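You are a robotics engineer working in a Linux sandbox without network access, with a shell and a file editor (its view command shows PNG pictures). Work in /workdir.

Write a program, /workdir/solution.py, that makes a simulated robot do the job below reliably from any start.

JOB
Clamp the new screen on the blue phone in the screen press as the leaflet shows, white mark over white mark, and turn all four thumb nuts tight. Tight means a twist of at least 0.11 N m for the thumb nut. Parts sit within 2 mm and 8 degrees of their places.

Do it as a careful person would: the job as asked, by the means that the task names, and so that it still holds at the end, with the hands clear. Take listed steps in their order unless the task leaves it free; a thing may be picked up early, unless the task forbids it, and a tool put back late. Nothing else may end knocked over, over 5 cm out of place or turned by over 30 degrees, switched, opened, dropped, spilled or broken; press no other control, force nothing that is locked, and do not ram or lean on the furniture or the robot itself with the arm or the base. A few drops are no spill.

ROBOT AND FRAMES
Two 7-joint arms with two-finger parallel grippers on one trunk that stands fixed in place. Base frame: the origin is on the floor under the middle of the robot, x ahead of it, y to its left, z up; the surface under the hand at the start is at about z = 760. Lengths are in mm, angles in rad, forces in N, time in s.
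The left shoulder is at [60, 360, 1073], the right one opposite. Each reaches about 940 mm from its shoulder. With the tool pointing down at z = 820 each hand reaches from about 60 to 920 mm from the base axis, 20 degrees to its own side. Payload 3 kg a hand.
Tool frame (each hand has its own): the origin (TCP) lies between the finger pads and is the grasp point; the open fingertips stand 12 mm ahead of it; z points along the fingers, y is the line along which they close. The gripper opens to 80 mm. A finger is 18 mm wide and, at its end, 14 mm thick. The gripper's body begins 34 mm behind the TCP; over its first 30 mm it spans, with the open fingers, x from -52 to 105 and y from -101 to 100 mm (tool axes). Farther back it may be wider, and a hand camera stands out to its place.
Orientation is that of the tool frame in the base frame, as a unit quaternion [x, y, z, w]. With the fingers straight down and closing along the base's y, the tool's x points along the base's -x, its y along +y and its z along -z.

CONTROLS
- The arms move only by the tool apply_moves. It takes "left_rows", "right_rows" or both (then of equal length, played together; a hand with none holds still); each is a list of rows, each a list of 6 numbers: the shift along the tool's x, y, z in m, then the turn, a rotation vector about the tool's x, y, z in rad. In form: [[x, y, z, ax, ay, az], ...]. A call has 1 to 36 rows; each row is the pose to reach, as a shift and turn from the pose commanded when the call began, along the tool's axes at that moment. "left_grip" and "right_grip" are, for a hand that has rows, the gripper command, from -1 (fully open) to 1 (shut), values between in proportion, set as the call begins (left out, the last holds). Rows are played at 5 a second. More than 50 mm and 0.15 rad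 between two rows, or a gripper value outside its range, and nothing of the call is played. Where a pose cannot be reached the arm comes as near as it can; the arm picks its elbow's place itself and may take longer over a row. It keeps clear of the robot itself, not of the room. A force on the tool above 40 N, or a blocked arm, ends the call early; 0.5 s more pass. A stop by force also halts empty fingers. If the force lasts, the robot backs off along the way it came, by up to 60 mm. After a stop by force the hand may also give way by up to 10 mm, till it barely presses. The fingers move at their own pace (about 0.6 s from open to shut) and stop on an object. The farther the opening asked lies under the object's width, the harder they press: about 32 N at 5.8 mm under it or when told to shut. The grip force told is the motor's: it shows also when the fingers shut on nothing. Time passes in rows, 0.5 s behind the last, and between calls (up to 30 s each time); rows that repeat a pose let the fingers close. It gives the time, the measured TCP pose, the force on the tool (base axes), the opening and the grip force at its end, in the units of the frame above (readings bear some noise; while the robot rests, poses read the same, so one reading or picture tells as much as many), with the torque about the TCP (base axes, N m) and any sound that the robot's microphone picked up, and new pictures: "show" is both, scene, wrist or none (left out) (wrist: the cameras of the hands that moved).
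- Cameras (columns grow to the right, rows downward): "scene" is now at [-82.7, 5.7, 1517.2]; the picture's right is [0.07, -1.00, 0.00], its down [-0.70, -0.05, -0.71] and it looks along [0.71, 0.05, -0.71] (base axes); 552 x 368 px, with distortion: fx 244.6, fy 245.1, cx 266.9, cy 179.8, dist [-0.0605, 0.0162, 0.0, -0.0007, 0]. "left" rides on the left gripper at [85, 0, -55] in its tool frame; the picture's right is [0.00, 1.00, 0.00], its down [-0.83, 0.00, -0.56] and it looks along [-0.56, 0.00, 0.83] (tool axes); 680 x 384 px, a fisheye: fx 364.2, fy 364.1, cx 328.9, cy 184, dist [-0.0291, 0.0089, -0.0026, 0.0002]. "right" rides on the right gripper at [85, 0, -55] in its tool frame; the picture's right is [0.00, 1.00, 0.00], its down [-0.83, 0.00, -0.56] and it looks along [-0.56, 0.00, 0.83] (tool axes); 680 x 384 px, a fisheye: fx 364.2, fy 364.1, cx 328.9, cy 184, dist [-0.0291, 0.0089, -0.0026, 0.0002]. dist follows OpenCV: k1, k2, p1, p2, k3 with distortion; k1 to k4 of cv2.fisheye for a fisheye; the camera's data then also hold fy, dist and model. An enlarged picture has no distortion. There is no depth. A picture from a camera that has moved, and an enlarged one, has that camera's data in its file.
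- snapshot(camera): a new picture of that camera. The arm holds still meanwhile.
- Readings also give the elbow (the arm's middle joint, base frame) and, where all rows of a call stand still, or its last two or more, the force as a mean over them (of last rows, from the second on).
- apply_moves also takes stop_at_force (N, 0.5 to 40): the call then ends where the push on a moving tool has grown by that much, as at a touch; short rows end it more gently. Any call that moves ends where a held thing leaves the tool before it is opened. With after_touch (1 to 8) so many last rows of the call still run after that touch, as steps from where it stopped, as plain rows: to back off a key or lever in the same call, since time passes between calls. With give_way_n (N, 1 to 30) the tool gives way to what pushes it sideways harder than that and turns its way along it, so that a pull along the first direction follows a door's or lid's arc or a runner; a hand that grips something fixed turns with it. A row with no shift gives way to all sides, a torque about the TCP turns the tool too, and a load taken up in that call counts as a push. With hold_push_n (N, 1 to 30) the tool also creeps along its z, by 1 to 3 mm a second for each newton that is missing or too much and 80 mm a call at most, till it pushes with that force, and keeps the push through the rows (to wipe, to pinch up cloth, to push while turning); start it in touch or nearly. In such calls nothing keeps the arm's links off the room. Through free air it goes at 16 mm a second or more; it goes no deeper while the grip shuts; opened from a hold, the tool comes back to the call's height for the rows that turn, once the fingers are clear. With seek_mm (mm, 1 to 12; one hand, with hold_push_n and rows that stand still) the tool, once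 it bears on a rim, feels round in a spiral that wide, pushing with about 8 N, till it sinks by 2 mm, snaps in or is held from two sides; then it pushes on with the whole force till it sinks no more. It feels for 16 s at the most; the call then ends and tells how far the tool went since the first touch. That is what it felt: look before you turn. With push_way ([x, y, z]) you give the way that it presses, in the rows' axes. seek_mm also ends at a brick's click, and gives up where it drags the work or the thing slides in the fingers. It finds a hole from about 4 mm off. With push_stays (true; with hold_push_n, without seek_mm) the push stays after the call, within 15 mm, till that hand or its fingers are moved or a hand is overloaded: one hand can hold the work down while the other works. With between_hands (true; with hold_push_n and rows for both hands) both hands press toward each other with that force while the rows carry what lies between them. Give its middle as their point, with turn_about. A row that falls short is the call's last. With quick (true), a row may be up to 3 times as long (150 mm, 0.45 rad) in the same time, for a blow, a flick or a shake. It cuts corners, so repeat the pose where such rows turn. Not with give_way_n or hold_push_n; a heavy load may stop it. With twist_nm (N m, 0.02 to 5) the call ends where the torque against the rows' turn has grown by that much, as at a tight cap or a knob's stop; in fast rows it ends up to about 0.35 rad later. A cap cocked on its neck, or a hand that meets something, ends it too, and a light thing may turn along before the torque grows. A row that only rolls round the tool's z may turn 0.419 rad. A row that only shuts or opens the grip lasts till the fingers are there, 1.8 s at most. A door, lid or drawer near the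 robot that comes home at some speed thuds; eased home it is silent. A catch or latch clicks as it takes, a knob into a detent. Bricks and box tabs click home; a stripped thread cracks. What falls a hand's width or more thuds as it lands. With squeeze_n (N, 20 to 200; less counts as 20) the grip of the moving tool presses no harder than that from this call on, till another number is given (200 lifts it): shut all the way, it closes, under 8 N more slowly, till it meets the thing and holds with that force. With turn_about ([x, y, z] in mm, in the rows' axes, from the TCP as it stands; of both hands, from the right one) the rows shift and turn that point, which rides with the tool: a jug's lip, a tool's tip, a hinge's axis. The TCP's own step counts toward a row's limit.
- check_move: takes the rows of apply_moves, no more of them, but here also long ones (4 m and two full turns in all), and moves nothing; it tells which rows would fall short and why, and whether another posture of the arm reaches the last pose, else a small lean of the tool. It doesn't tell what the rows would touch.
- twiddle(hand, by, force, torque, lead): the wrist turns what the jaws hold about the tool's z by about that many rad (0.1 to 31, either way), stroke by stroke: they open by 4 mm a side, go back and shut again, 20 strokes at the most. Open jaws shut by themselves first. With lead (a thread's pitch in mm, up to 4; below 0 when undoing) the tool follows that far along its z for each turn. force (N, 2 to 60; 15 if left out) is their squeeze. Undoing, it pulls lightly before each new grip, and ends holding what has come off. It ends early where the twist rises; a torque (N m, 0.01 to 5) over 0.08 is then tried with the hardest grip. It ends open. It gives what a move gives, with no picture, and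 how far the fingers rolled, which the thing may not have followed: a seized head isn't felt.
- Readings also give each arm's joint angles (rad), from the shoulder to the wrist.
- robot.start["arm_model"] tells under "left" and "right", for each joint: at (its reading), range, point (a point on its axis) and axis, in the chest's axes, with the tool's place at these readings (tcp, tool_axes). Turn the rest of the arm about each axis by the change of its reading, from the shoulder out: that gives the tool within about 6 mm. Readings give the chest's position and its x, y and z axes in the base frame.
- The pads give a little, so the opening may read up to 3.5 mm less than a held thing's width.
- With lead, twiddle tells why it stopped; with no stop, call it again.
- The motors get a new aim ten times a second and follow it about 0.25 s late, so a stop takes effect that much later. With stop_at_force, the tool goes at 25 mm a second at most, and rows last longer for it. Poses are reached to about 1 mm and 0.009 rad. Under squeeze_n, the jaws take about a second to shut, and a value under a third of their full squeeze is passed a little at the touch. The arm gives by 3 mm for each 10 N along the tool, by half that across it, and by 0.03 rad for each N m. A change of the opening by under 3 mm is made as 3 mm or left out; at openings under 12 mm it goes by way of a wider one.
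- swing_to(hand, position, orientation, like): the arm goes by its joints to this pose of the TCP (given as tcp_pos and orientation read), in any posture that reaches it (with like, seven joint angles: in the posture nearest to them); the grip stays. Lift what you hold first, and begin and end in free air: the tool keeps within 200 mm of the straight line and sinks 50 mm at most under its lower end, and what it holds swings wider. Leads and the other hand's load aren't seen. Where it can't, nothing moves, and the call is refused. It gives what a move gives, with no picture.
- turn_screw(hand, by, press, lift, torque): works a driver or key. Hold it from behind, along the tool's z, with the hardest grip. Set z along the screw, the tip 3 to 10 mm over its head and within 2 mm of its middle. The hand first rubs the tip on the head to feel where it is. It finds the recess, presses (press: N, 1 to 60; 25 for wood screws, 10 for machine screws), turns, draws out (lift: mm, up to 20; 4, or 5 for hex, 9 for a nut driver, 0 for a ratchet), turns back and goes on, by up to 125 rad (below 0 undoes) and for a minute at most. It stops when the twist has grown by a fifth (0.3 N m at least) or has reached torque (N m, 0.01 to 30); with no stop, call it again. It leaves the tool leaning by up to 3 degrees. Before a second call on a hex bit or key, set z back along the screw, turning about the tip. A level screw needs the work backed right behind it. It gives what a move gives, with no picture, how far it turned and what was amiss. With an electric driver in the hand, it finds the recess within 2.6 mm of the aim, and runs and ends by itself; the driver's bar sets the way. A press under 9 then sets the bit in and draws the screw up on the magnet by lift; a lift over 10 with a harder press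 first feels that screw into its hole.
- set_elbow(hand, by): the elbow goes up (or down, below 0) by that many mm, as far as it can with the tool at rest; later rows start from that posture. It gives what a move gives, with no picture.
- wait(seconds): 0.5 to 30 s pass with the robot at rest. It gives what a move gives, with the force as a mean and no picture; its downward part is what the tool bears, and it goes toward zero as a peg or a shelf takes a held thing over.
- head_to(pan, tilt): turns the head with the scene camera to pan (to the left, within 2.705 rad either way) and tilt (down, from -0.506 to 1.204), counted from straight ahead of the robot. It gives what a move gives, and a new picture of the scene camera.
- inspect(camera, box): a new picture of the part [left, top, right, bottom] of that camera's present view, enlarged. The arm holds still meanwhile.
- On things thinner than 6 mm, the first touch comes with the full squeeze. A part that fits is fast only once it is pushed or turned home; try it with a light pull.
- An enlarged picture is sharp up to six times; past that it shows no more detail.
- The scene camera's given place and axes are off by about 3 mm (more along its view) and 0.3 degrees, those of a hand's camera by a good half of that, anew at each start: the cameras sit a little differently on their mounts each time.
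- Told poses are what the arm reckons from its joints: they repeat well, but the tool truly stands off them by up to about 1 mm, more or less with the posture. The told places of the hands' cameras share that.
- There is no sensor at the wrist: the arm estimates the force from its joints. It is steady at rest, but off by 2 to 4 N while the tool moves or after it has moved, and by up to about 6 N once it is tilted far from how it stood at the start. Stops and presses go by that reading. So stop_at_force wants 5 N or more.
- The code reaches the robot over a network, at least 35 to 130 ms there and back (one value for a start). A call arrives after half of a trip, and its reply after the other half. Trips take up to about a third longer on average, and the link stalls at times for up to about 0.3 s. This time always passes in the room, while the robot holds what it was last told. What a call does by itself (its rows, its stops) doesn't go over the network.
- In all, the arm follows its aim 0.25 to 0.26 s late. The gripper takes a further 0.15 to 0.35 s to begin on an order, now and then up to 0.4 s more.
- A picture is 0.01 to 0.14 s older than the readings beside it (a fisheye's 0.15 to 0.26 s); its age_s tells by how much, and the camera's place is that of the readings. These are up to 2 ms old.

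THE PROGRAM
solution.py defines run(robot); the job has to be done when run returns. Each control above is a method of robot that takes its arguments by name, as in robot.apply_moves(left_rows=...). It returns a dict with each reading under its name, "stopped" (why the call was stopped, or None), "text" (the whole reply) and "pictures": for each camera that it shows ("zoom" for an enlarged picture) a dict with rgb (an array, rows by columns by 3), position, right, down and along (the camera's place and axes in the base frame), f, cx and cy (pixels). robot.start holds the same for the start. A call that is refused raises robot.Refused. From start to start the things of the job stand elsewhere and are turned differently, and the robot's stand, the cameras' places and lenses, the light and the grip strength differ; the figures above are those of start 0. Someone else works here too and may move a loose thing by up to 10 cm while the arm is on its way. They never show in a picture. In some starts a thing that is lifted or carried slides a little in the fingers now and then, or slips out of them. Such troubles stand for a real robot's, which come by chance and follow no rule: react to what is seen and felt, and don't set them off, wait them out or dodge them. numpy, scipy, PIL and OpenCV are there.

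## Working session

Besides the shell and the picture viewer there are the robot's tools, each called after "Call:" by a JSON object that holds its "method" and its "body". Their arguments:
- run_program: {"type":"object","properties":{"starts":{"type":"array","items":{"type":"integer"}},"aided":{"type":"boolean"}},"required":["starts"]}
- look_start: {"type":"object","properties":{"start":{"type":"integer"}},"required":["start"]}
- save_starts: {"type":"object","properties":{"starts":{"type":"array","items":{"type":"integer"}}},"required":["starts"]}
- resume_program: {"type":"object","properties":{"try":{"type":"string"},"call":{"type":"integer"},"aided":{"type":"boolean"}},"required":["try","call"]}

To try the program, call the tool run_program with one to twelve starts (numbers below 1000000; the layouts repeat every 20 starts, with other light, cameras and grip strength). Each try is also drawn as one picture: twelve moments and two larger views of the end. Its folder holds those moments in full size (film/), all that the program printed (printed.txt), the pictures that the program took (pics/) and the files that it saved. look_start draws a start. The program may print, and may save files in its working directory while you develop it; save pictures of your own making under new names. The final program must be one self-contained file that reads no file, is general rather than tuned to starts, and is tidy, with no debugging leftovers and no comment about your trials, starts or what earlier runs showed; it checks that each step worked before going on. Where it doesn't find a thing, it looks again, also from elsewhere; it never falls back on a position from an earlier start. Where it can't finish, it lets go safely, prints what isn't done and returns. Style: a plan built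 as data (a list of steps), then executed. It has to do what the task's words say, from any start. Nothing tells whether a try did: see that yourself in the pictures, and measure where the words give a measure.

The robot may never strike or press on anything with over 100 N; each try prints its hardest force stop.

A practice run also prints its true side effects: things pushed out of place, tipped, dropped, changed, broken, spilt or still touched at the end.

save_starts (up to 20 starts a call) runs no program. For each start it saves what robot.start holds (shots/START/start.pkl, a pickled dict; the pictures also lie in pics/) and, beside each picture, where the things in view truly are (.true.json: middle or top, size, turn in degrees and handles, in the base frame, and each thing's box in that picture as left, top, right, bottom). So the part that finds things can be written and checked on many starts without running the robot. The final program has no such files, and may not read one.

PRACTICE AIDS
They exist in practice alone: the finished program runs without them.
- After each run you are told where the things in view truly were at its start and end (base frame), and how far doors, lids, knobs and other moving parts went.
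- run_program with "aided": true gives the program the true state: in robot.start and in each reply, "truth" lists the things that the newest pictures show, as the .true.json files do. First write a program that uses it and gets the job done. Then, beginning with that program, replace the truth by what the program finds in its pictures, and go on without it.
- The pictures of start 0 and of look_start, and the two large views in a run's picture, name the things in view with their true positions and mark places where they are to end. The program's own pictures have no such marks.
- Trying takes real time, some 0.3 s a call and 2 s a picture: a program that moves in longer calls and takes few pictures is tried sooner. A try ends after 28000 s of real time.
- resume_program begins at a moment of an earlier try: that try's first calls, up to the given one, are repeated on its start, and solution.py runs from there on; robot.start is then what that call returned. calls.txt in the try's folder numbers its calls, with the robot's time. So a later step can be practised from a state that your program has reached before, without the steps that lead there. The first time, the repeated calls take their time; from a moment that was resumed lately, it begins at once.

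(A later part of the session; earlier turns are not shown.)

```bash
cd /workdir && wc -l src/*.py && cat src/f_job.py
```

```text
  229 src/a_geometry.py
  184 src/b_vision.py
  235 src/c_survey.py
  246 src/d_hand.py
   97 src/e_planner.py
  639 src/f_job.py
   63 src/g_plan.py
 1693 total


# ---------------------------------------------------------------------------------------- the job

Load = namedtuple("Load", "hand part grip")
TRAVEL_Z = 890
PARK = (380, 440, 1050)
SCAN_Z = 1010
PLAY, CENTRED = 0.6, 1.3
PITCH = 1.0
SPIN_TORQUE = 0.25
PRIED = 0.65
FACET, FLAT = np.pi / 6, np.pi / 4
TURNING_YAW = {"left": -0.8, "right": 0.0}
NUT_SET = PRESS.STUD_TOP - 4
PRESS_STAYS = (1, 1, 0.5, 0.003, 0.003, 0.01)
ON_ITS_STUD = (0.4, 0.4, 2, 0.02, 0.02, 0.2)


def raised(stance, z):
    return np.array([*stance[:2], max(stance[2], z), *stance[3:]])


def turned_by(place, before):
    """How far a nut has turned on its stud, as far as its twelve facets show it."""
    return abs(wrap(heading(place) - heading(before), FACET))


class Job:
    """The steps of the plan, and what they share."""

    def __init__(self, robot):
        self.robot = robot
        self.hands = {side: Hand(robot, side) for side in ("left", "right")}
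        self.out = set(self.hands.values())
        self.scene = self.load = self.missing = None
        self.tight = set()

    # ------------------------------------------------------------------------------------ moving

    def route(self, hand, goal):
        """The stances that lead to a goal above everything and around the leaflet."""
        if self.scene is None:
            return [goal]
        up, over = (raised(stance, TRAVEL_Z + 70 * norm(stance[4:])) for stance in (hand.aim, goal))
        safe_x = self.scene.leaflet[0, 3] - 90
        around = [np.array([min(stance[0], safe_x), *stance[1:]]) for stance in (up, over)]
        routes = [[up, over, goal], [up, *around, over, goal]]
        if self.load is None and norm(goal[:3] - hand.aim[:3]) < 120:
            routes.insert(0, [goal])
        boxes = self.scene.obstacles() + self.scene.supports()

        def clearance(stances):
            return min(room(tool_at(stance), hand.opening, boxes) for stance in between([hand.aim, *stances], 20, 0.2))

        way = max(routes, key=lambda stances: min(clearance(stances), 5))
        return [stance for stance, last in zip(way, [hand.aim, *way]) if norm(stance - last) > 0] or [goal]

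    def handiest(self, place):
        return min(self.hands.values(), key=lambda hand: hand.strain(hand.upright(place)) + (hand not in self.out))

    def travel(self, hand, tool, opening=None):
        self.park(self.out - {hand})
        self.out.add(hand)
        hand.go(*self.route(hand, hand.stance_for(tool)), opening=opening)

    def park(self, hands):
        for hand in sorted(hands, key=lambda hand: hand.side):
            goal = np.array([PARK[0], hand.sign * PARK[1], PARK[2], 0, 0, 0])
            if hand.tangled:
                hand.move(self.route(hand, goal))
                hand.untangle(goal)
            else:
                hand.go(*self.route(hand, goal))
            self.out.discard(hand)

    def step_back(self, hand, opening=None):
        """Open the fingers, if asked, and draw them straight back."""
        if opening is not None:
            hand.grip(opening)
        hand.go(stance_of(backed(tool_at(hand.aim), STAND_OFF), hand.aim[3]))

    # ------------------------------------------------------------------------------------ looking

    def survey(self):
        """Find the board, the press, the leaflet and the loose parts with the head camera."""
        self.park(self.out)
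        lens = self.robot.head_to(pan=0, tilt=0.9)["pictures"]["scene"]
        views = []
        for x, y in product((370, 690), (-360, 30, 420)):
            corners = carry(inv(camera_of(lens)), grid((x - 165, x + 165), (y - 200, y + 200), BOARD_Z))
            picture = self.robot.inspect(camera="scene", box=zoom_box(lens, corners))["pictures"]["zoom"]
            views.append(View(picture["rgb"], camera_of(picture), picture["f"], (picture["cx"], picture["cy"])))
        bench = (220, -560), (900, 620), BOARD_Z + 4
        seen = find_board(from_above(views, *bench))
        if seen.support < 0.4:
            raise Setback("the board is not to be seen")
        board = self.scene.board if self.scene else level(seen.place, TABLE_Z)
        for view in views:
            view.camera = board @ inv(seen.place) @ view.camera
        top = from_above(views, *bench)
        press = find_press(top, board)
        if self.scene is None:
            if press.support < 0.5:
                raise Setback("the press is not to be seen")
            self.scene = Scene(board, find_leaflet(top, board).place, level(press.place, BOARD_Z))
        elif press.support > 0.5 and norm((press.place - self.scene.press)[:2, 3]) > 5:
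            self.scene.press = level(press.place, self.scene.press[2, 3])
        self.scene.renew(find_things(top, self.scene))
        dbg("survey", round(seen.support, 2), round(press.support, 2), [t.part.name[-5:] for t in self.scene.loose])  # DBG

    def calibrate(self, side):
        """Learn how a hand's camera sits by looking at the press from three sides."""
        hand, scene = self.hands[side], self.scene
        first = not any(other.calibrated for other in self.hands.values())
        tools, views, places = [], [], []
        hand.camera_error = np.zeros(6)
        for turn in (0, 1.57, 3.0):
            above = pose(scene.press[:3, 3] + 140 * Z, -hand.sign * turn * Z) @ pose(-12 * X) @ DOWN
            self.travel(hand, above, opening=0)
            view = hand.look(Box(scene.press, (-62, -94, PRESS.DECK), (62, 94, PRESS.STUD_TOP - 15)))
            guesses = [scene.press @ pose(z * Z, angle * Z) for z in (-8, 0, 8) for angle in (-0.02, 0, 0.02)]
            fit = locate(view, PRESS, guesses, [21 * X, 21 * Y], 1.5, (5, 5, 8, 0.01, 0.01, 0.03))
            if fit.support < 0.55:
                raise Setback(f"the {side} camera does not see the press")
            tools, views, places = tools + [hand.tool], views + [view], places + [fit.place]

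        seen_z = np.mean([place[2, 3] for place in places])
        z = seen_z if first and abs(seen_z - scene.press[2, 3]) > 5 else scene.press[2, 3]
        terms = np.vstack([np.c_[-tool[:3, :3], X, Y] for tool in tools])
        rough = np.linalg.lstsq(terms, np.concatenate([place[:3, 3] - z * Z for place in places]), rcond=None)[0]

        def unpack(x):
            press = pose((*rough[3:], z), heading(places[0]) * Z) @ pose((*x[6:8], 0), x[8:])
            return x[:6] + (*rough[:3], 0, 0, 0), press

        def model(x):
            error, press = unpack(x)
            return press, [hand.camera(tool, view.camera[:3, :3], error) for tool, view in zip(tools, views)]

        x, support = align(views, PRESS, model, (3, 3, 3, 0.005, 0.005, 0.005, 3, 3, 0.002, 0.002, 0.02), 1.5)
        if support < 0.55:
            raise Setback(f"the {side} camera's views of the press do not agree")
        hand.camera_error, press = unpack(x)
        dbg("calibrate", side, round(support, 2), hand.camera_error[:3], hand.camera_error[3:] * 1000, show(press))  # DBG
        if first:
            scene.shift(pose((press - scene.press)[:3, 3]))
        scene.press, hand.calibrated = level(press, z), True

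    def press_in(self, view, *blockers):
        """The place of the press, which is loose, in a picture that shows it."""
        view = view.behind(*self.scene.stack(), *blockers)
        stayed = refine([view], PRESS, self.scene.press, PRESS_STAYS, 1)
        moved = locate(view, PRESS, [self.scene.press], [4 * X, 4 * Y], 1, PRESS_STAYS)
        if best(stayed, moved).support < 0.7:
            guesses = [self.scene.press @ pose(turn=angle * Z) for angle in np.linspace(-0.15, 0.15, 15)]
            moved = best(moved, locate(view, PRESS, guesses, [20 * X, 20 * Y], 1.3, PRESS_STAYS))
        fit = moved if moved.support > stayed.support + 0.1 else stayed
        dbg("  press", round(fit.support, 2), show(fit.place), pic=(view, [(PRESS, fit.place)]))  # DBG
        if fit.support < 0.45:
            raise Setback("the press is not where it was")
        return fit.place

    def follow_press(self, hand, *blockers):
        """Take a picture of the press and note where it is now. Returns the picture and the fitted place."""
        view = hand.look(Box(self.scene.press, (-56, -88, PRESS.DECK), (56, 88, PRESS.STUD_TOP)))
        press = self.press_in(view, *blockers)
        self.scene.press = level(press, self.scene.press[2, 3])
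        return view, press

    def looks_aside(self, hand, thing, tool):
        """Pictures of a thing from either side of the tool's pose, the easier side first."""
        scene = self.scene
        above = pose((*thing.place[:2, 3], max(TRAVEL_Z, thing.place[2, 3] + 90)), hand.stance_for(tool)[3] * Z) @ DOWN

        def effort(at):
            return hand.strain(at) + crowding(scene, at, 80) + at[0, 3] / 1000

        sides = sorted((above @ pose(y * Y) for y in (-55, 55)), key=effort)
        for aside in sides[:1 + int(effort(sides[1]) < np.inf)]:
            self.travel(hand, aside, opening=min(80, thing.part.size[1] + 10))
            yield hand.look(thing.box(35), [] if scene.in_press(thing) else [PRESS.box(scene.press)])

    def scan(self, part, point):
        """Look around a point with a hand camera for more parts of a kind. Returns whether any were found."""
        scene = self.scene
        above = pose((max(point[0] - 55, 360), point[1], SCAN_Z))
        region = Box(pose((*point[:2], BOARD_Z)), (-120, -140, 0), (180, 140, 40))
        hand, views = self.handiest(above), []
        for y in (-50, 50):
            self.travel(hand, above @ pose(y * Y) @ DOWN, opening=80)
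            views.append(hand.look(region, [LEAFLET.box(scene.leaflet)]))
        listed = len(scene.loose)
        for fit in find_fallen(views, part, region):
            dbg("scan", part.name, round(fit.support, 2), show(fit.place), scene.is_new(views, part, fit), pic=fit.support > 0.5 and (views[1], [(part, fit.place)]))  # DBG
            if scene.is_new(views, part, fit):
                scene.loose.append(Thing(part, fit.place))
        return len(scene.loose) > listed

    def seek(self, part):
        """Look for a part of which none is listed: from the head, then with a hand all along the bench."""
        self.survey()
        points = [self.scene.press[:3, 3], *carry(self.scene.board, grid([-30], (-110, 110, -330, 330), 0))]
        if not self.scene.spare(part) and not any(self.scan(part, point) for point in points):
            raise Setback(f"no {part.name} is to be found")

    # ------------------------------------------------------------------------------------ taking

    def choose(self, part, seat):
        """A loose part of this kind, a hand for it, and a grasp."""

        def effort(pair):
            thing, hand = pair
            tool = hand.upright(thing.place)
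            return (hand.strain(tool) + hand.reach(tool) / 200 + (hand not in self.out) +
                    (0 if seat is None else hand.strain(hand.upright(seat))) +
                    20 * thing.failures.total() + 10 * thing.failures[hand] - 100 * self.scene.in_press(thing))

        for thing, hand in sorted(product(self.scene.spare(part), self.hands.values()), key=effort):
            for grasp in grasps(self.scene, hand, thing, seat)[:1]:
                return thing, hand, grasp
        return None

    def measure(self, hand, thing, tool):
        """A first look at a thing, from beside the tool's pose. Its close neighbours are measured too."""
        part, scene, views = thing.part, self.scene, []
        guesses = postures(part, level(thing.place, thing.place[2, 3]), (-6, 0, 6)) + [thing.place]
        if part.symmetry == 1:
            guesses += [guess @ pose(turn=np.pi * Z) for guess in guesses]
        for view in self.looks_aside(hand, thing, tool):
            fit = locate(view, part, guesses, [14 * X, 14 * Y], 1.3, LYING_ANYHOW)
            dbg("look1", part.name, hand.side, round(fit.support, 2), show(fit.place), pic=(view, [(part, fit.place)]))  # DBG
            if convincing(fit):
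                break
            views.append(view)
        else:
            if part is BAR and views and (fit := find_on_edge(views, thing.place)).support > 0.8:
                self.topple(hand, thing, fit.place)
            self.miss(thing)
        thing.place = fit.place
        for other in scene.loose:
            if other is not thing and thing.box().distance(other.box().skin(10)).min() < 30:
                fit = locate(view, other.part, postures(other.part, other.place, (0,)), [6 * X, 6 * Y], 1.3, LYING_FLAT)
                other.place = fit.place if fit.support > 0.8 else other.place
        return view

    def miss(self, thing):
        self.scene.loose.remove(thing)
        self.scene.missed.append(thing)
        self.missing = thing
        raise Setback(f"the {thing.part.name} is not where it was")

    def reachable_grasp(self, hand, thing, seat):
        for grasp in grasps(self.scene, hand, thing, seat):
            way = self.route(hand, hand.stance_for(backed(grasp.tool, STAND_OFF)))
            if hand.can_follow(way + [hand.stance_for(grasp.tool)]):
                return grasp
        return None

    def take(self, thing, hand, grasp, seat):
        """Measure a thing in two looks, grasp it and lift it, unless the looks leave no way to grasp it."""
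        part, scene = thing.part, self.scene
        thing.failures[hand] += 1
        first_view = self.measure(hand, thing, grasp.tool)
        if not (grasp := self.reachable_grasp(hand, thing, seat)):
            return
        self.travel(hand, backed(grasp.tool, STAND_OFF), opening=grasp.opening)
        view = hand.look(thing.box(12))
        guesses = [thing.place] + [level(thing.place, thing.place[2, 3] + rise) for rise in (-4, 0, 4)]
        fit = best(*(refine([first_view, view], part, guess, LYING_ANYHOW, 3) for guess in guesses))
        dbg("look2", round(fit.support, 2), show(fit.place), pic=(view, [(part, fit.place)]))  # DBG
        if fit.support < 0.6:
            self.miss(thing)
        thing.place = fit.place
        if not (grasp := self.reachable_grasp(hand, thing, seat)):
            return
        self.travel(hand, backed(grasp.tool, STAND_OFF - 10), opening=grasp.opening)
        dbg("grasp", hand.stance_for(grasp.tool), grasp.opening, "hold", stance_of(inv(thing.place) @ grasp.tool, 0),  # DBG
            "room", round(room(grasp.tool, grasp.opening, scene.obstacles(thing)), 1))  # DBG
        if hand.feel_to(hand.stance_for(grasp.tool)) > 1.5:
            self.step_back(hand)
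            raise Setback(f"the fingers met something on the way to the {part.name}")
        hand.grip(0)
        if not hand.has(part):
            self.step_back(hand, grasp.opening)
            raise Setback(f"the fingers missed the {part.name}")
        grip = inv(hand.tool) @ thing.place
        self.load = Load(hand, part, pose(-carry(grip, (part.height + part.collar) / 2 * Z)[1] * Y) @ grip)
< truncated lines 298-377 >
...urn min(alike(part, seat), key=effort)

    def see_load(self):
        """Measure how the load sits in the fingers. Returns whether it was seen."""
        hand, part, grip = self.load
        view = hand.look(part.box(hand.tool @ grip, 8))
        place = hand.tool @ grip
        kept = locate(view, part, [place], [5 * hand.tool[:3, 0]], 0.7, (1.5, 1.5, 0.4, 0.03, 0.015, 0.15))
        spans = [12 * hand.tool[:3, 0], 6 * hand.tool[:3, 2]]
        square = hand.tool @ frame(grip[:3, 3], (DOWN @ level(DOWN @ grip, 0))[:3, :3])
        tipped = [base @ pose(turn=angle * (inv(base) @ hand.tool)[:3, 1])
                  for base in (place, square) for angle in np.linspace(-0.3, 0.3, 11)]
        slid = locate(view, part, tipped, spans, 1, LYING_ANYHOW)
        fit = slid if slid.support > kept.support + 0.08 else kept
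        dbg("  load", round(kept.support, 2), delta(inv(place) @ kept.place), "|", round(slid.support, 2), delta(inv(place) @ slid.place), pic=(view, [(part, fit.place)]))  # DBG
        if not hand.has(part):
            raise Setback(f"the {part.name} has slipped out of the fingers")
        if fit.support > 0.45:
            self.load = Load(hand, part, inv(hand.tool) @ fit.place)
        return fit.support > 0.45

    def lowest(self, tool, hand):
        """The tool's pose, raised as far as the fingertips need to stay clear of what lies below."""
        for rise in np.arange(-0.3, 9, 0.4):
            if min(room(pose(rise * Z) @ tool, hand.opening + spare, self.scene.supports()) for spare in (2, 9)) > 0.3:
                break
        return pose(rise * Z) @ tool

    def let_go(self):
        hand, part, grip = self.load
        thing, self.load = Thing(part, hand.tool @ grip), None
        self.scene.loose.append(thing)
        self.step_back(hand, part.size[1] + 8)
        return thing

    def put_aside(self, hands):
        """Leave the load on a free spot of the board. A round one that is held aslant settles flat by itself."""
        hand, part, grip = self.load
        place = free_spot(self.scene, hands, part)
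        aslant = slope(DOWN @ grip) > 0.5 and not part.symmetry
        tool = pose(3 * Z) @ hand.upright(place) if aslant else self.best_pose(place) @ inv(grip)
        self.travel(hand, pose(STAND_OFF * Z) @ tool)
        hand.feel_to(hand.stance_for(self.lowest(tool, hand)), slow=15)
        self.let_go()

    def set_in(self, seat):
        """Bring the load over its seat in the press, line it up by sight, lower it and let go."""
        hand, part, scene = self.load.hand, self.load.part, self.scene
        seat = inv(scene.press) @ self.best_pose(scene.press @ seat)
        guide = PRESS.STUD_TOP + 4 if part in (BAR, WASHER, NUT) else PRESS.PIN_TOP

        def tool_for(press, height):
            place = press @ pose((height - seat[2, 3]) * Z) @ seat
            return place @ inv(self.load.grip)

        self.travel(hand, tool_for(scene.press, PRESS.STUD_TOP + 10))
        if guide < PRESS.STUD_TOP and hand.feel_to(hand.stance_for(tool_for(scene.press, guide + 6)), slow=1):
            self.step_back(hand)
            raise Setback(f"the {part.name} met something above the press")
        for _ in range(5):
            if not self.see_load():
                break
            held = hand.tool @ self.load.grip
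            _, press = self.follow_press(hand, part.box(held))
            if not part.symmetry:
                seat = seat @ pose(turn=heading(inv(press @ seat) @ held) * Z)
            hover = hand.stance_for(tool_for(press, guide + 6))
            change = hover - hand.aim
            hand.go(hover, step=10)
            dbg("  hover", change[:3], change[3:] * 1000)  # DBG
            if norm(change[:3]) < 3 and norm(change[3:]) < 0.04:
                goal = hand.stance_for(self.lowest(tool_for(press, seat[2, 3] + (part is SCREEN)), hand))
                short = hand.feel_to(goal, slow=12)
                dbg("  down", round(short, 1), (hand.stance - goal)[:3], hand.force)  # DBG
                if part is SCREEN and not short:
                    hand.settle(goal)
                    dbg("  settled", (hand.stance - goal)[:4], hand.force)  # DBG
                if short < 2.5:
                    return self.let_go()
                hand.go(hover)
        self.put_aside([hand])
        raise Setback(f"the {part.name} does not go into its seat")

    def check(self, hand, thing, seat):
        """Measure a thing that was just let go, from a second place too if it seems amiss."""
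        part, scene = thing.part, self.scene
        views = [hand.look(part.box(scene.press @ seat, 22))]
        near = min(alike(part, scene.press @ seat), key=lambda place: abs(heading(inv(place) @ thing.place)))
        guess = near if part.symmetry else level(thing.place, near[2, 3])
        fit = locate(views[0], part, [guess], [2 * X, 2 * Y], 0.7, (1.5, 1.5, 1, 0.02, 0.015, 0.1))
        if part in (PHONE, SCREEN):
            scene.press = level(self.press_in(views[0], part.box(fit.place)), scene.press[2, 3])
        sideways, height = misfit(part, fit.place, scene.press @ seat)
        dbg("check", round(fit.support, 2), delta(inv(scene.press @ seat) @ fit.place), round(height, 2), pic=(views[0], [(part, fit.place)]))  # DBG
        dbg("      ", truth(self, part.name.split()[-1], near=scene.press))  # DBG
        if fit.support < 0.55 or sideways > CENTRED or height > 3:
            views.append(next(self.looks_aside(hand, thing, hand.tool)))
            fit = refine(views, part, fit.place, LYING_ANYHOW, 2)
            dbg("check2", round(fit.support, 2), delta(inv(scene.press @ seat) @ fit.place), pic=(views[1], [(part, fit.place)]))  # DBG
        if fit.support < 0.5:
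            self.miss(thing)
        thing.place = fit.place

    def centre(self, thing, seat):
        """Grip the screen where it lies, just above the rim of the phone, and slide it to its seat."""
        part, place = thing.part, self.scene.press @ seat
        hand = self.handiest(place)
        thing.failures[hand] += 1
        hold = min((backed(pose(0.8 * Z, angle * Z) @ DOWN, TIP) for angle in (0, np.pi)),
                   key=lambda hold: hand.strain(place @ hold) + abs(hand.stance_for(place @ hold)[3] - hand.aim[3]))
        tool, goal = level(thing.place, place[2, 3]) @ hold, hand.stance_for(place @ hold)
        self.travel(hand, backed(tool, 25), opening=part.size[1] + 12)
        if hand.feel_to(hand.stance_for(tool)) < 1.5:
            hand.settle(hand.stance_for(tool))
            hand.grip(0)
            if hand.has(part) and not hand.feel_to(goal):
                hand.settle(goal)
        dbg("centre", hand.opening, (hand.stance - goal)[:4], hand.force)  # DBG
        self.step_back(hand, part.size[1] + 8)
        self.check(hand, thing, seat)

    def lay(self, part, x, y, z, angle=0.0):
        """Put a part into the press at this place in the press's frame. Only the screen has no guides."""
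        scene = self.scene
        seat = level(scene.laid[-1].place, z) if part is SCREEN else pose((x, y, z), angle * Z)
        for _ in range(6):
            place = scene.press @ seat
            thing = next((thing for thing in scene.spare(part) if max(misfit(part, thing.place, place)) < 3.5), None)
            if thing is None:
                self.fetch(part, place)
                self.check(self.load.hand, self.set_in(seat), seat)
            elif part is SCREEN and misfit(part, thing.place, place)[0] > CENTRED + 0.2 * thing.failures.total():
                self.centre(thing, seat)
            else:
                play = np.clip((thing.place - place)[:2, 3], -PLAY, PLAY)
                scene.loose.remove(thing)
                scene.laid.append(Thing(part, inv(scene.press) @ pose((*play, 0)) @ place))
                return
        raise Setback(f"the {part.name} does not sit well")

    # ------------------------------------------------------------------------------------ screwing

    def nut_on(self, stud):
        return min((thing for thing in self.scene.laid if thing.part is NUT),
                   key=lambda thing: norm(thing.place[:2, 3] - stud))

    def see_nut(self, stud):
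        """Measure how high the nut stands on a stud and how it is turned. Returns the hand that looks at it."""
        scene, nut = self.scene, self.nut_on(stud)
        hand = self.handiest(scene.press @ nut.place)
        above = carry(scene.press @ nut.place, (STAND_OFF + 20) * Z)
        self.travel(hand, pose(above, TURNING_YAW[hand.side] * Z) @ DOWN, opening=NUT.size[1] + 9)
        view, press = self.follow_press(hand)
        guesses = [press @ pose((*stud, nut.place[2, 3]), k * FACET / 3 * Z) for k in range(3)]
        fit = locate(view, NUT, guesses, [6 * Z], 0.7, ON_ITS_STUD)
        for _ in range(4):
            fit = refine([view], NUT, fit.place, ON_ITS_STUD, 0.7)
        dbg("nut", stud, round(fit.support, 2), delta(inv(press) @ fit.place), round(nut.turns, 2), pic=(view, [(NUT, fit.place)]))  # DBG
        if fit.support < 0.55:
            raise Setback("a thumb nut is not to be seen on its stud")
        seen = inv(press) @ fit.place
        nut.place = pose((*(inv(scene.press) @ fit.place)[:2, 3], seen[2, 3]), heading(seen) * Z)
        return hand

    def reach_nut(self, hand, nut):
        """Bring the open fingers from above down around a nut."""
        goal = np.array([*carry(self.scene.press @ nut.place, (NUT.collar + 3 + TIP) * Z), *hand.aim[3:]])
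        hand.go(raised(goal, goal[2] + 20))
        if hand.feel_to(goal) > 1.5:
            self.step_back(hand)
            raise Setback("the fingers met something at a thumb nut")

    def face_flats(self, hand, nut, yaw):
        """Roll the open fingers to about this yaw, square to the flats of the nut."""
        hand.go(hand.aim + (yaw + wrap(nut.flats - yaw, FLAT) - hand.aim[3]) * YAW, turn=0.4)

    def run_down(self, stud, turns):
        """Spin the nut on a stud till it has made so many turns in all, or till it resists."""
        nut, hand, stopped = self.nut_on(stud), self.see_nut(stud), None
        self.reach_nut(hand, nut)
        self.face_flats(hand, nut, TURNING_YAW[hand.side])
        hand.grip(NUT.size[1] + 9, squeeze=200)
        while not stopped and (angle := 2 * np.pi * (turns - nut.turns)) > 0.5:
            reply = self.robot.twiddle(hand=hand.side, by=angle, force=15, torque=SPIN_TORQUE, lead=PITCH)
            hand.take_over(reply)
            dbg("twiddle", round(angle, 1), reply["fingers rolled"], reply["strokes"], reply["stopped"], hand.stance, reply["clock"])  # DBG
            stopped = reply["stopped"]
            nut.turns += max(float(reply["fingers rolled"]), 1) / (2 * np.pi)
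        nut.flats = hand.stance[3]
        self.step_back(hand)

    def stroke(self, hand, nut, squeeze):
        """Turn a nut on by one slow stroke. Returns the angle rolled, and whether it pried the fingers apart.

        To pry them apart against their squeeze, the corners of a nut must bear well over the torque asked for.
        """
        self.face_flats(hand, nut, TURNING_YAW[hand.side] + 0.9)
        hand.grip(0, squeeze=squeeze)
        start, narrowest, pried = hand.aim[3], hand.opening, False
        widths = [hand.opening]  # DBG
        while not pried and hand.aim[3] > TURNING_YAW[hand.side] - 1:
            if hand.move([hand.aim - FLAT / 4 * (YAW + PITCH / (2 * np.pi) * RISE)], turn=0.1):
                break
            narrowest = min(narrowest, hand.opening)
            pried = hand.opening > narrowest + PRIED
            widths.append(hand.opening)  # DBG
        hand.rest()
        nut.flats = hand.stance[3] + 0.17 * (hand.opening - narrowest)
        holding, widths = hand.torque, widths + [hand.opening]  # DBG
        hand.grip(NUT.size[1] + 9)
        dbg("  twist", round(np.degrees(start - hand.aim[3]), 1), pried, "held", round(holding - hand.torque, 2), "w", *widths, "yaw", round(np.degrees(hand.stance[3]), 1), hand.stance[:3], self.robot.last["clock"])  # DBG
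        return start - hand.aim[3], pried

    def twist(self, hand, nut, squeeze, pries):
        """Give a nut strokes till it has resisted so many. Returns the angle rolled, infinite if it has not."""
        self.reach_nut(hand, nut)
        total = 0
        for _ in range(pries + 7):
            rolled, pried = self.stroke(hand, nut, squeeze)
            total, pries = total + rolled, pries - pried
            if not pries:
                break
        self.step_back(hand)
        return np.inf if pries else total

    def tighten(self, stud, squeeze, bouts):
        """Twist a nut, in bouts, till it is seen to bear that without turning, or is back where it did so before.

        Twisting one nut may ease off another, so all the others are to be looked at again afterward.
        """
        if stud in self.tight:
            return
        nut, hand = self.nut_on(stud), self.see_nut(stud)
        if nut.proved is not None and turned_by(nut.place, nut.proved) < 0.022 and (nut.place - nut.proved)[2, 3] < 0.22:
            return self.tight.add(stud)
        dbg("  crept", nut.proved is not None and round(np.degrees(wrap(heading(nut.place) - heading(nut.proved), FACET)), 1))  # DBG
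        self.tight = set()
        for pries in bouts:
            before, rolled = nut.place, self.twist(hand, nut, squeeze, pries)
            hand = self.see_nut(stud)
            bore = rolled < FACET and turned_by(nut.place, before) < 0.035
            back = rolled < np.inf and nut.proved is not None and turned_by(nut.place, nut.proved) < 0.035
            if bore or back:
                nut.proved = nut.place
                return self.tight.add(stud)
        nut.proved = None

    def confirm(self, studs, washer_top):
        """Make sure that all nuts have stayed tight, down on their washers."""
        if not self.tight.issuperset(studs):
            raise Setback("a thumb nut does not stay tight")
        if any(self.nut_on(stud).place[2, 3] > washer_top + 1 for stud in studs):
            raise Setback("a thumb nut has jammed above its washer")

    # ------------------------------------------------------------------------------------ mishaps

    def recover(self):
        """Take stock after a setback: look for what has gone missing, or else survey the bench anew."""
        if self.load:
            hand, part, grip = self.load
            hand.grip(0)
            if not hand.has(part):
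                self.load, self.missing = None, Thing(part, hand.tool @ grip)
        missing, self.missing = self.missing, None
        if not (missing and self.scan(missing.part, missing.place[:3, 3])):
            self.survey()

    def finish(self):
        """Put down whatever is held and draw both hands back."""
        if self.load and self.load.hand.has(self.load.part):
            self.put_aside([self.load.hand])
        self.park(self.out)
```

```bash
cd /workdir && cat src/g_plan.py && cat src/c_survey.py && cat dev/ed.py && cat build.py
```

```text
# ---------------------------------------------------------------------------------------- the plan

Step = namedtuple("Step", "name action arguments attempts", defaults=[5])
LENGTHWISE = np.pi / 2
BED_Z = PRESS.DECK
PHONE_Z = BED_Z + BED_PAD.height
SCREEN_Z = PHONE_Z + PHONE.height
CUSHION_Z = SCREEN_Z + SCREEN.height - 0.5
PLATE_Z = CUSHION_Z + CUSHION.height
BAR_Z = PLATE_Z + PLATE.height
WASHER_Z = BAR_Z + BAR.height
NUT_Z = WASHER_Z + WASHER.height
CROSSWISE = {"far left": (43, 40), "near right": (-43, -40), "far right": (43, -40), "near left": (-43, 40)}
# The rounds of tightening: the squeeze, and how many strokes a nut has to resist from one look to the next.
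ROUNDS = [(30, (2, 2, 6, 2, 6, 2, 6, 2))] + 2 * [(30, (1, 2, 6, 2, 6, 2, 6, 2))] + 5 * [(22, (1, 2, 2))]

PLAN = [
    Step("survey the bench", Job.survey, ()),
    Step("calibrate the right camera", Job.calibrate, ("right",)),
    Step("calibrate the left camera", Job.calibrate, ("left",)),
    Step("lay the bed pad", Job.lay, (BED_PAD, 0, 0, BED_Z, LENGTHWISE)),
    Step("lay the phone", Job.lay, (PHONE, 0, 0, PHONE_Z, LENGTHWISE)),
    Step("lay the screen, mark over mark", Job.lay, (SCREEN, 0, 0, SCREEN_Z, LENGTHWISE)),
    Step("lay the cushion pad", Job.lay, (CUSHION, 0, 0, CUSHION_Z, LENGTHWISE)),
    Step("lay the press plate", Job.lay, (PLATE, 0, 0, PLATE_Z, LENGTHWISE)),
    Step("lay the right bar", Job.lay, (BAR, 0, -40, BAR_Z)),
    Step("lay the left bar", Job.lay, (BAR, 0, 40, BAR_Z)),
    *(Step(f"lay the {name} washer", Job.lay, (WASHER, *stud, WASHER_Z)) for name, stud in CROSSWISE.items()),
    *(Step(f"set the {name} nut on its stud", Job.lay, (NUT, *stud, NUT_SET)) for name, stud in CROSSWISE.items()),
    *(Step(f"run the {name} nut down to {turns} turns", Job.run_down, (stud, turns))
      for turns in (3.5, 5) for name, stud in CROSSWISE.items()),
    *(Step(f"tighten the {name} nut, round {number}", Job.tighten, (stud, *effort))
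      for number, effort in enumerate(ROUNDS, 1) for name, stud in CROSSWISE.items()),
    Step("confirm that the nuts are tight", Job.confirm, (list(CROSSWISE.values()), NUT_Z), attempts=1),
]


def attempt(job, action, *arguments):
    """Do one thing. Returns whether it worked."""
    try:
        action(job, *arguments)
    except (Setback, job.robot.Refused) as setback:
        print(f"Setback: {setback}.")
        return False
    return True


def run(robot):
    robot = Spy(robot)  # DBG
    job = Job(robot)
    job = resumed(robot) or job  # DBG
    for number, step in enumerate(PLAN):
        if number < FIRST: continue  # DBG
        dbg("==", number, step.name, save_state(job, number))  # DBG
        if not any((k == 0 or attempt(job, Job.recover)) and attempt(job, step.action, *step.arguments)
                   for k in range(step.attempts)):
            print(f"Not done: {step.name}, and the {len(PLAN) - number - 1} steps after it.")
            break
    else:
        print("The screen is clamped and all four nuts are tight.")
    attempt(job, Job.finish)


# ---------------------------------------------------------------------------------------- survey

TABLE_Z = 760
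BOARD_Z = TABLE_Z + BOARD.height
LYING_FLAT = (3, 3, 3, 0.001, 0.001, 0.05)
LYING_ANYHOW = (3, 3, 4, 0.2, 0.2, 0.15)
TUMBLED = (6, 6, 10, 0.3, 0.3, 0.2)
HALF_TURN = np.radians(np.arange(-90, 90, 3))
SLAB = Prism(rounded(138, 57, 8), 10, 3)
# The flat parts, each with the share of its edges that hardly show from the head.
FLAT_PARTS = {BED_PAD: 0.2, PHONE: 0.3, SCREEN: 0.15, CUSHION: 0.2, PLATE: 0}


class Thing:
    """A part that lies somewhere, and how often each hand has failed with it.

    Of a nut, also the turns that it was given, the yaw at which the fingers last lay flat on it, and
    the place in which it proved tight.
    """

    def __init__(self, part, place):
        self.part, self.place, self.failures = part, place, Counter()
        self.turns, self.flats, self.proved = 0.0, 0.0, None

    def box(self, grow=0):
        return self.part.box(self.place, grow)


def turned(z, headings):
    return [pose(z * Z, angle * Z) for angle in headings]


def find_board(top):
    guess = spot(top, BOARD.rim, turned(TABLE_Z, np.radians(np.arange(-30, 31))), 1, 3)[0].place
    sight = top.camera[:3, 3] - guess[:3, 3]
    nudges = product((-5, 0, 5), (-4, 0, 4), np.arange(-12, 13, 4), (-0.008, 0, 0.008))
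    guesses = [pose((x, y, 0) + sight * z / sight[2]) @ guess @ pose(turn=turn * Z) for x, y, z, turn in nudges]
    fits = [refine([top], BOARD, guess, (5, 5, 10, 0.006, 0.006, 0.02), 4) for guess in guesses]
    return max(fits, key=lambda fit: fit.support - 6 * slope(fit.place))


def find_press(top, board):
    guesses = [s.place for s in spot(top, PRESS.rim, turned(BOARD_Z, HALF_TURN), 12, 2) if on_bench(board, s.place)]
    return best(Fit(board, 0.0), *(locate(top, PRESS, [guess], [3 * X, 3 * Y], 1, LYING_FLAT) for guess in guesses[:5]))


def find_leaflet(top, board):
    guess = board @ pose((BOARD.size[0] / 2 + 10, 0, 5))
    return locate(top, LEAFLET, [guess], [30 * X, 150 * Y], 1.5, (3, 3, 0.1, 0.001, 0.001, 0.02))


def on_bench(board, place):
    """Whether a place lies on the board or close to it."""
    x, y, _ = carry(inv(board), place[:3, 3])
    return -200 < x < 260 and abs(y) < 455


def grid(xs, ys, z):
    return [(x, y, z) for x in xs for y in ys]


def tell_apart(top, faces, scene, grey):
    """Share out the flat parts among the top faces that were seen, each the right way round.

    Glare can make two faces look alike, so a part is rather not put where a close look has missed it.
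    """

    def likeness(face, part):
        red, green, blue = np.median(top.colours(face, grid(np.linspace(-55, 55, 9), (-15, 0, 15), 0)), 0) / grey
        coloured = BED_PAD if red > 1.6 * green else CUSHION if green > max(1.25 * red, 1.4 * blue) else None
        guess = pose(-part.height * Z) @ face
        turns = [half + nudge for half in (0, np.pi) for nudge in (-0.03, 0, 0.03)]
        fit = locate(top, part, [guess @ pose(turn=turn * Z) for turn in turns], [4 * X, 4 * Y], 1, LYING_FLAT)
        colour_fits = coloured is (part if part in (BED_PAD, CUSHION) else None)
        return Fit(fit.place, colour_fits * (fit.support + FLAT_PARTS[part]))

    def misses(face, part):
        return sum(thing.part is part and norm((thing.place - face)[:2, 3]) < 9 for thing in scene.missed)

    parts = [part for part in FLAT_PARTS if all(laid.part is not part for laid in scene.laid)]
    fits = [[likeness(face, part) for part in parts] for face in faces]
    merits = np.reshape([fit.support for row in fits for fit in row], (len(faces), len(parts)))
    doubts = np.reshape([0.25 * misses(face, part) for face in faces for part in parts], merits.shape)
    pairs = zip(*linear_sum_assignment(doubts - merits))
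    return [Thing(parts[k], fits[n][k].place) for n, k in pairs if merits[n, k] > 0.5]


def find_things(top, scene):
    """The loose parts that lie about flat on the bench in a view from above."""
    grey = np.median(top.colours(scene.board, grid(np.linspace(-120, 120, 13), np.linspace(-310, 310, 31), 6)), 0)
    taken = [LEAFLET.box(scene.leaflet), PRESS.box(scene.press)]

    def spots(shape, edges, headings, shrink, suits):
        for place, support in spot(top, edges, turned(BOARD_Z, headings), 40, shrink):
            free = not any(box.hides(top.camera[:3, 3], carry(place, shape.height * Z)) for box in taken)
            if free and on_bench(scene.board, place) and suits(place, support):
                taken.append(shape.box(place, 3))
                yield place

    def blueness(place, points):
        red, _, blue = np.median(top.colours(place, points), 0) / grey
        return blue / red

    def is_bar(place, support):
        along = grid(np.linspace(-30, 30, 9), (-4, 0, 4), BAR.height)
        return support > (0.66 if blueness(place, along) > 1.7 else 0.85)

    slabs = spots(SLAB, SLAB.rim, HALF_TURN, 2, lambda place, support: support > 0.8)
    things = tell_apart(top, [place @ pose(SLAB.height * Z) for place in slabs], scene, grey)
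    things += [Thing(BAR, place) for place in spots(BAR, BAR.top, HALF_TURN, 1.5, is_bar)]
    knob = np.vstack([loop(polygon(12.8, 40), NUT.height - 1, 9), loop(polygon(3.3, 16), NUT.height - 1, 9)])
    for part, edges, radius, least in ((NUT, knob, 8, 0.72), (WASHER, WASHER.top, 6.2, 0.66)):
        ring = loop(polygon(radius, 12), part.height, 9)[:, :3]
        found = spots(part, edges, [0], 1, lambda place, support: support > least and blueness(place, ring) < 1.4)
        things += [Thing(part, place) for place in found]
    return things


def convincing(fit):
    """Whether a fit shows a loose part. The steeper it is, the more easily it matches by chance."""
    return fit.support > 0.65 + 0.3 * slope(fit.place) and fit.place[2, 3] > TABLE_Z - 5


def find_fallen(views, part, region):
    """Fits of a part in any posture within a box, in two views from different places; the best first."""
    if part.symmetry:
        tips = list(product((0, -0.35, 0.35), (0, -0.25, 0.25, -0.5, 0.5)))
        headings = np.arange(0, 2 * np.pi / part.symmetry, 0.06)
    else:
        tips, headings = [(0, 0), *polygon(0.3, 8), *polygon(0.6, 8)], [0]
    guesses = [pose((*region.place[:2, 3], BOARD_Z + rise), angle * Z) @ pose(turn=(*tip, 0))
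               for rise in (3, 23, 43, 63) for angle in headings for tip in tips]
    top = from_above(views[:1], region.low, region.high, BOARD_Z + 25)
    fits = []
    for place, _ in spot(top, part.top, guesses, 14, 2 if part.symmetry else 1):
        place = refine(views[:1], part, place, TUMBLED, 5).place
        sight = place[:3, 3] - views[0].camera[:3, 3]
        place = locate(views[1], part, [place], [sight * 45 / norm(sight)], 1.5, TUMBLED).place
        fits.append(refine(views, part, place, TUMBLED, 3))
    return sorted(fits, key=lambda fit: -fit.support)


def find_on_edge(views, near):
    """The fit of a bar that stands on its narrow side, close to a place."""
    guesses = [level(near, z) @ pose(turn=angle * Z) for z in (TABLE_Z, BOARD_Z) for angle in np.arange(-3, 4) * 0.04]
    places = [locate(view, BAR_ON_EDGE, guesses, [16 * X, 16 * Y], 1.3, LYING_FLAT).place for view in views]
    return best(*(refine(views, BAR_ON_EDGE, place, (3, 3, 4, 0.01, 0.1, 0.05), 4) for place in places))


def postures(part, place, heights):
    """Ways in which a part may lie near a place: turned a little, tipped, or higher or lower."""
    length, width, height = part.size
    if part.symmetry:
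        tips = [(0, 0), (6 / width, 0), (-6 / width, 0), (0, 7 / length), (0, -7 / length)]
        turns = [pose(turn=angle * Z) @ pose(turn=(*tip, 0)) for tip in tips for angle in (-0.08, -0.04, 0, 0.04, 0.08)]
    else:
        turns = [pose()] + [pose(turn=(*tip, 0)) for angle in (0.15, 0.55) for tip in polygon(angle, 8)]
    return [pose(rise * Z) @ place @ pose(height * Z) @ turn @ pose(-height * Z) for turn in turns for rise in heights]


class Scene:
    """What is known of the bench. The places of laid parts are kept in the frame of the press."""

    def __init__(self, board, leaflet, press):
        self.board, self.leaflet, self.press = board, leaflet, press
        self.loose, self.laid, self.missed, self.risers = [], [], [], []

    def shift(self, change):
        self.board, self.leaflet, self.press = (change @ place for place in (self.board, self.leaflet, self.press))
        for thing in self.loose:
            thing.place = change @ thing.place

    def spare(self, part):
        return [thing for thing in self.loose if thing.part is part]

    def lacks(self, part):
        """Whether some part of this kind is neither laid nor known to lie about."""
        return sum(thing.part is part for thing in self.loose + self.laid) < part.count

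    def is_new(self, views, part, fit):
        """Whether a fit shows a part that is lacking, rather than a known thing that looks like it."""

        def close(place):
            return norm((place - fit.place)[:2, 3]) < 12

        if not convincing(fit) or not self.lacks(part) or any(close(thing.place) for thing in self.loose):
            return False
        if LEAFLET.box(self.leaflet).distance(fit.place[:3, 3]) < 0:
            return False
        similar = [thing for thing in self.laid if abs(thing.part.size[0] - part.size[0]) < 15]
        under = [thing for thing in similar if close(self.press @ thing.place)][-1:]
        return all(thing.part is not part and
                   refine(views, thing.part, self.press @ thing.place, LYING_FLAT, 1).support < fit.support - 0.05
                   for thing in under)

    def floors(self):
        return [Box(self.board, (-600, -900, -50), (600, 900, 0)), BOARD.box(self.board)] + self.risers

    def stack(self):
        return [thing.part.box(self.press @ thing.place) for thing in self.laid]

    def walls(self):
        """The leaflet, and the two ends of the room that the job may take up."""
        ends = [Box(self.board @ pose(y * Y), (-600, -100, 0), (600, 100, 150)) for y in (-620, 620)]
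        return [LEAFLET.box(self.leaflet)] + ends

    def posts(self):
        posts = [(stud, PRESS.STUD_TOP) for stud in PRESS.STUDS] + [(pin, PRESS.PIN_TOP) for pin in PRESS.PINS]
        return [Box(self.press @ pose((*at, 0)), (-3, -3, 0), (3, 3, top)) for at, top in posts]

    def supports(self):
        """What the fingertips may come very near to."""
        return self.floors() + [PRESS.box(self.press)] + self.stack()

    def obstacles(self, besides=None):
        """What the hand should keep well away from."""
        return self.walls() + self.posts() + [thing.box(1) for thing in self.loose if thing is not besides]

    def in_press(self, thing):
        return (np.abs(carry(inv(self.press), thing.place[:3, 3])[:2]) < PRESS.size[:2] / 2).all()

    def note_risers(self, thing):
        """A flat part that lay level above the board leaves the two ribs behind that it lay on."""
        above = thing.place[2, 3] - carry(self.board, BOARD.height * Z)[2]
        if thing.part in FLAT_PARTS and 5 < above < 9 and slope(thing.place) < 0.03 and not self.in_press(thing):
            self.risers += [Box(thing.place @ pose(x * X), (-4, -23, -8), (4, 23, 0)) for x in (-35, 35)]

    def renew(self, things):
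        """Take over a new list of loose things, but keep what is known of those that have not moved."""
        known, self.loose = self.loose, [thing for thing in self.loose if self.in_press(thing)]
        for thing in things:
            same = [old for old in known if old.part is thing.part and norm((old.place - thing.place)[:2, 3]) < 9]
            self.loose.append(same[0] if same and same[0] not in self.loose else thing)
def sub(f,a,b,n=1):
    s=open(f).read();assert s.count(a)>=1,(f,a);assert n==0 or s.count(a)==n,(f,a,s.count(a));open(f,'w').write(s.replace(a,b))
def between(f,a,b,new):
    s=open(f).read();i=s.index(a);j=s.index(b,i) if b else len(s);open(f,'w').write(s[:i]+new+s[j:])
A,B,C,D,E_,F,G=[f'/workdir/src/{n}.py' for n in'a_geometry b_vision c_survey d_hand e_planner f_job g_plan'.split()]
import glob,sys,re
src=''.join(open(f).read() for f in sorted(glob.glob('/workdir/src/*.py')))
if 'final' in sys.argv:
    src=''.join(l for l in src.splitlines(True) if '# DBG' not in l)
else:
    src+=open('/workdir/dev/dbg.py').read()
    for a in sys.argv[1:]: src+='\n'+(open(a).read() if a.endswith('.py') else a)+'\n'
open('/workdir/solution.py','w').write(src);compile(src,'solution.py','exec');print(len(src.splitlines()),'lines')
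```

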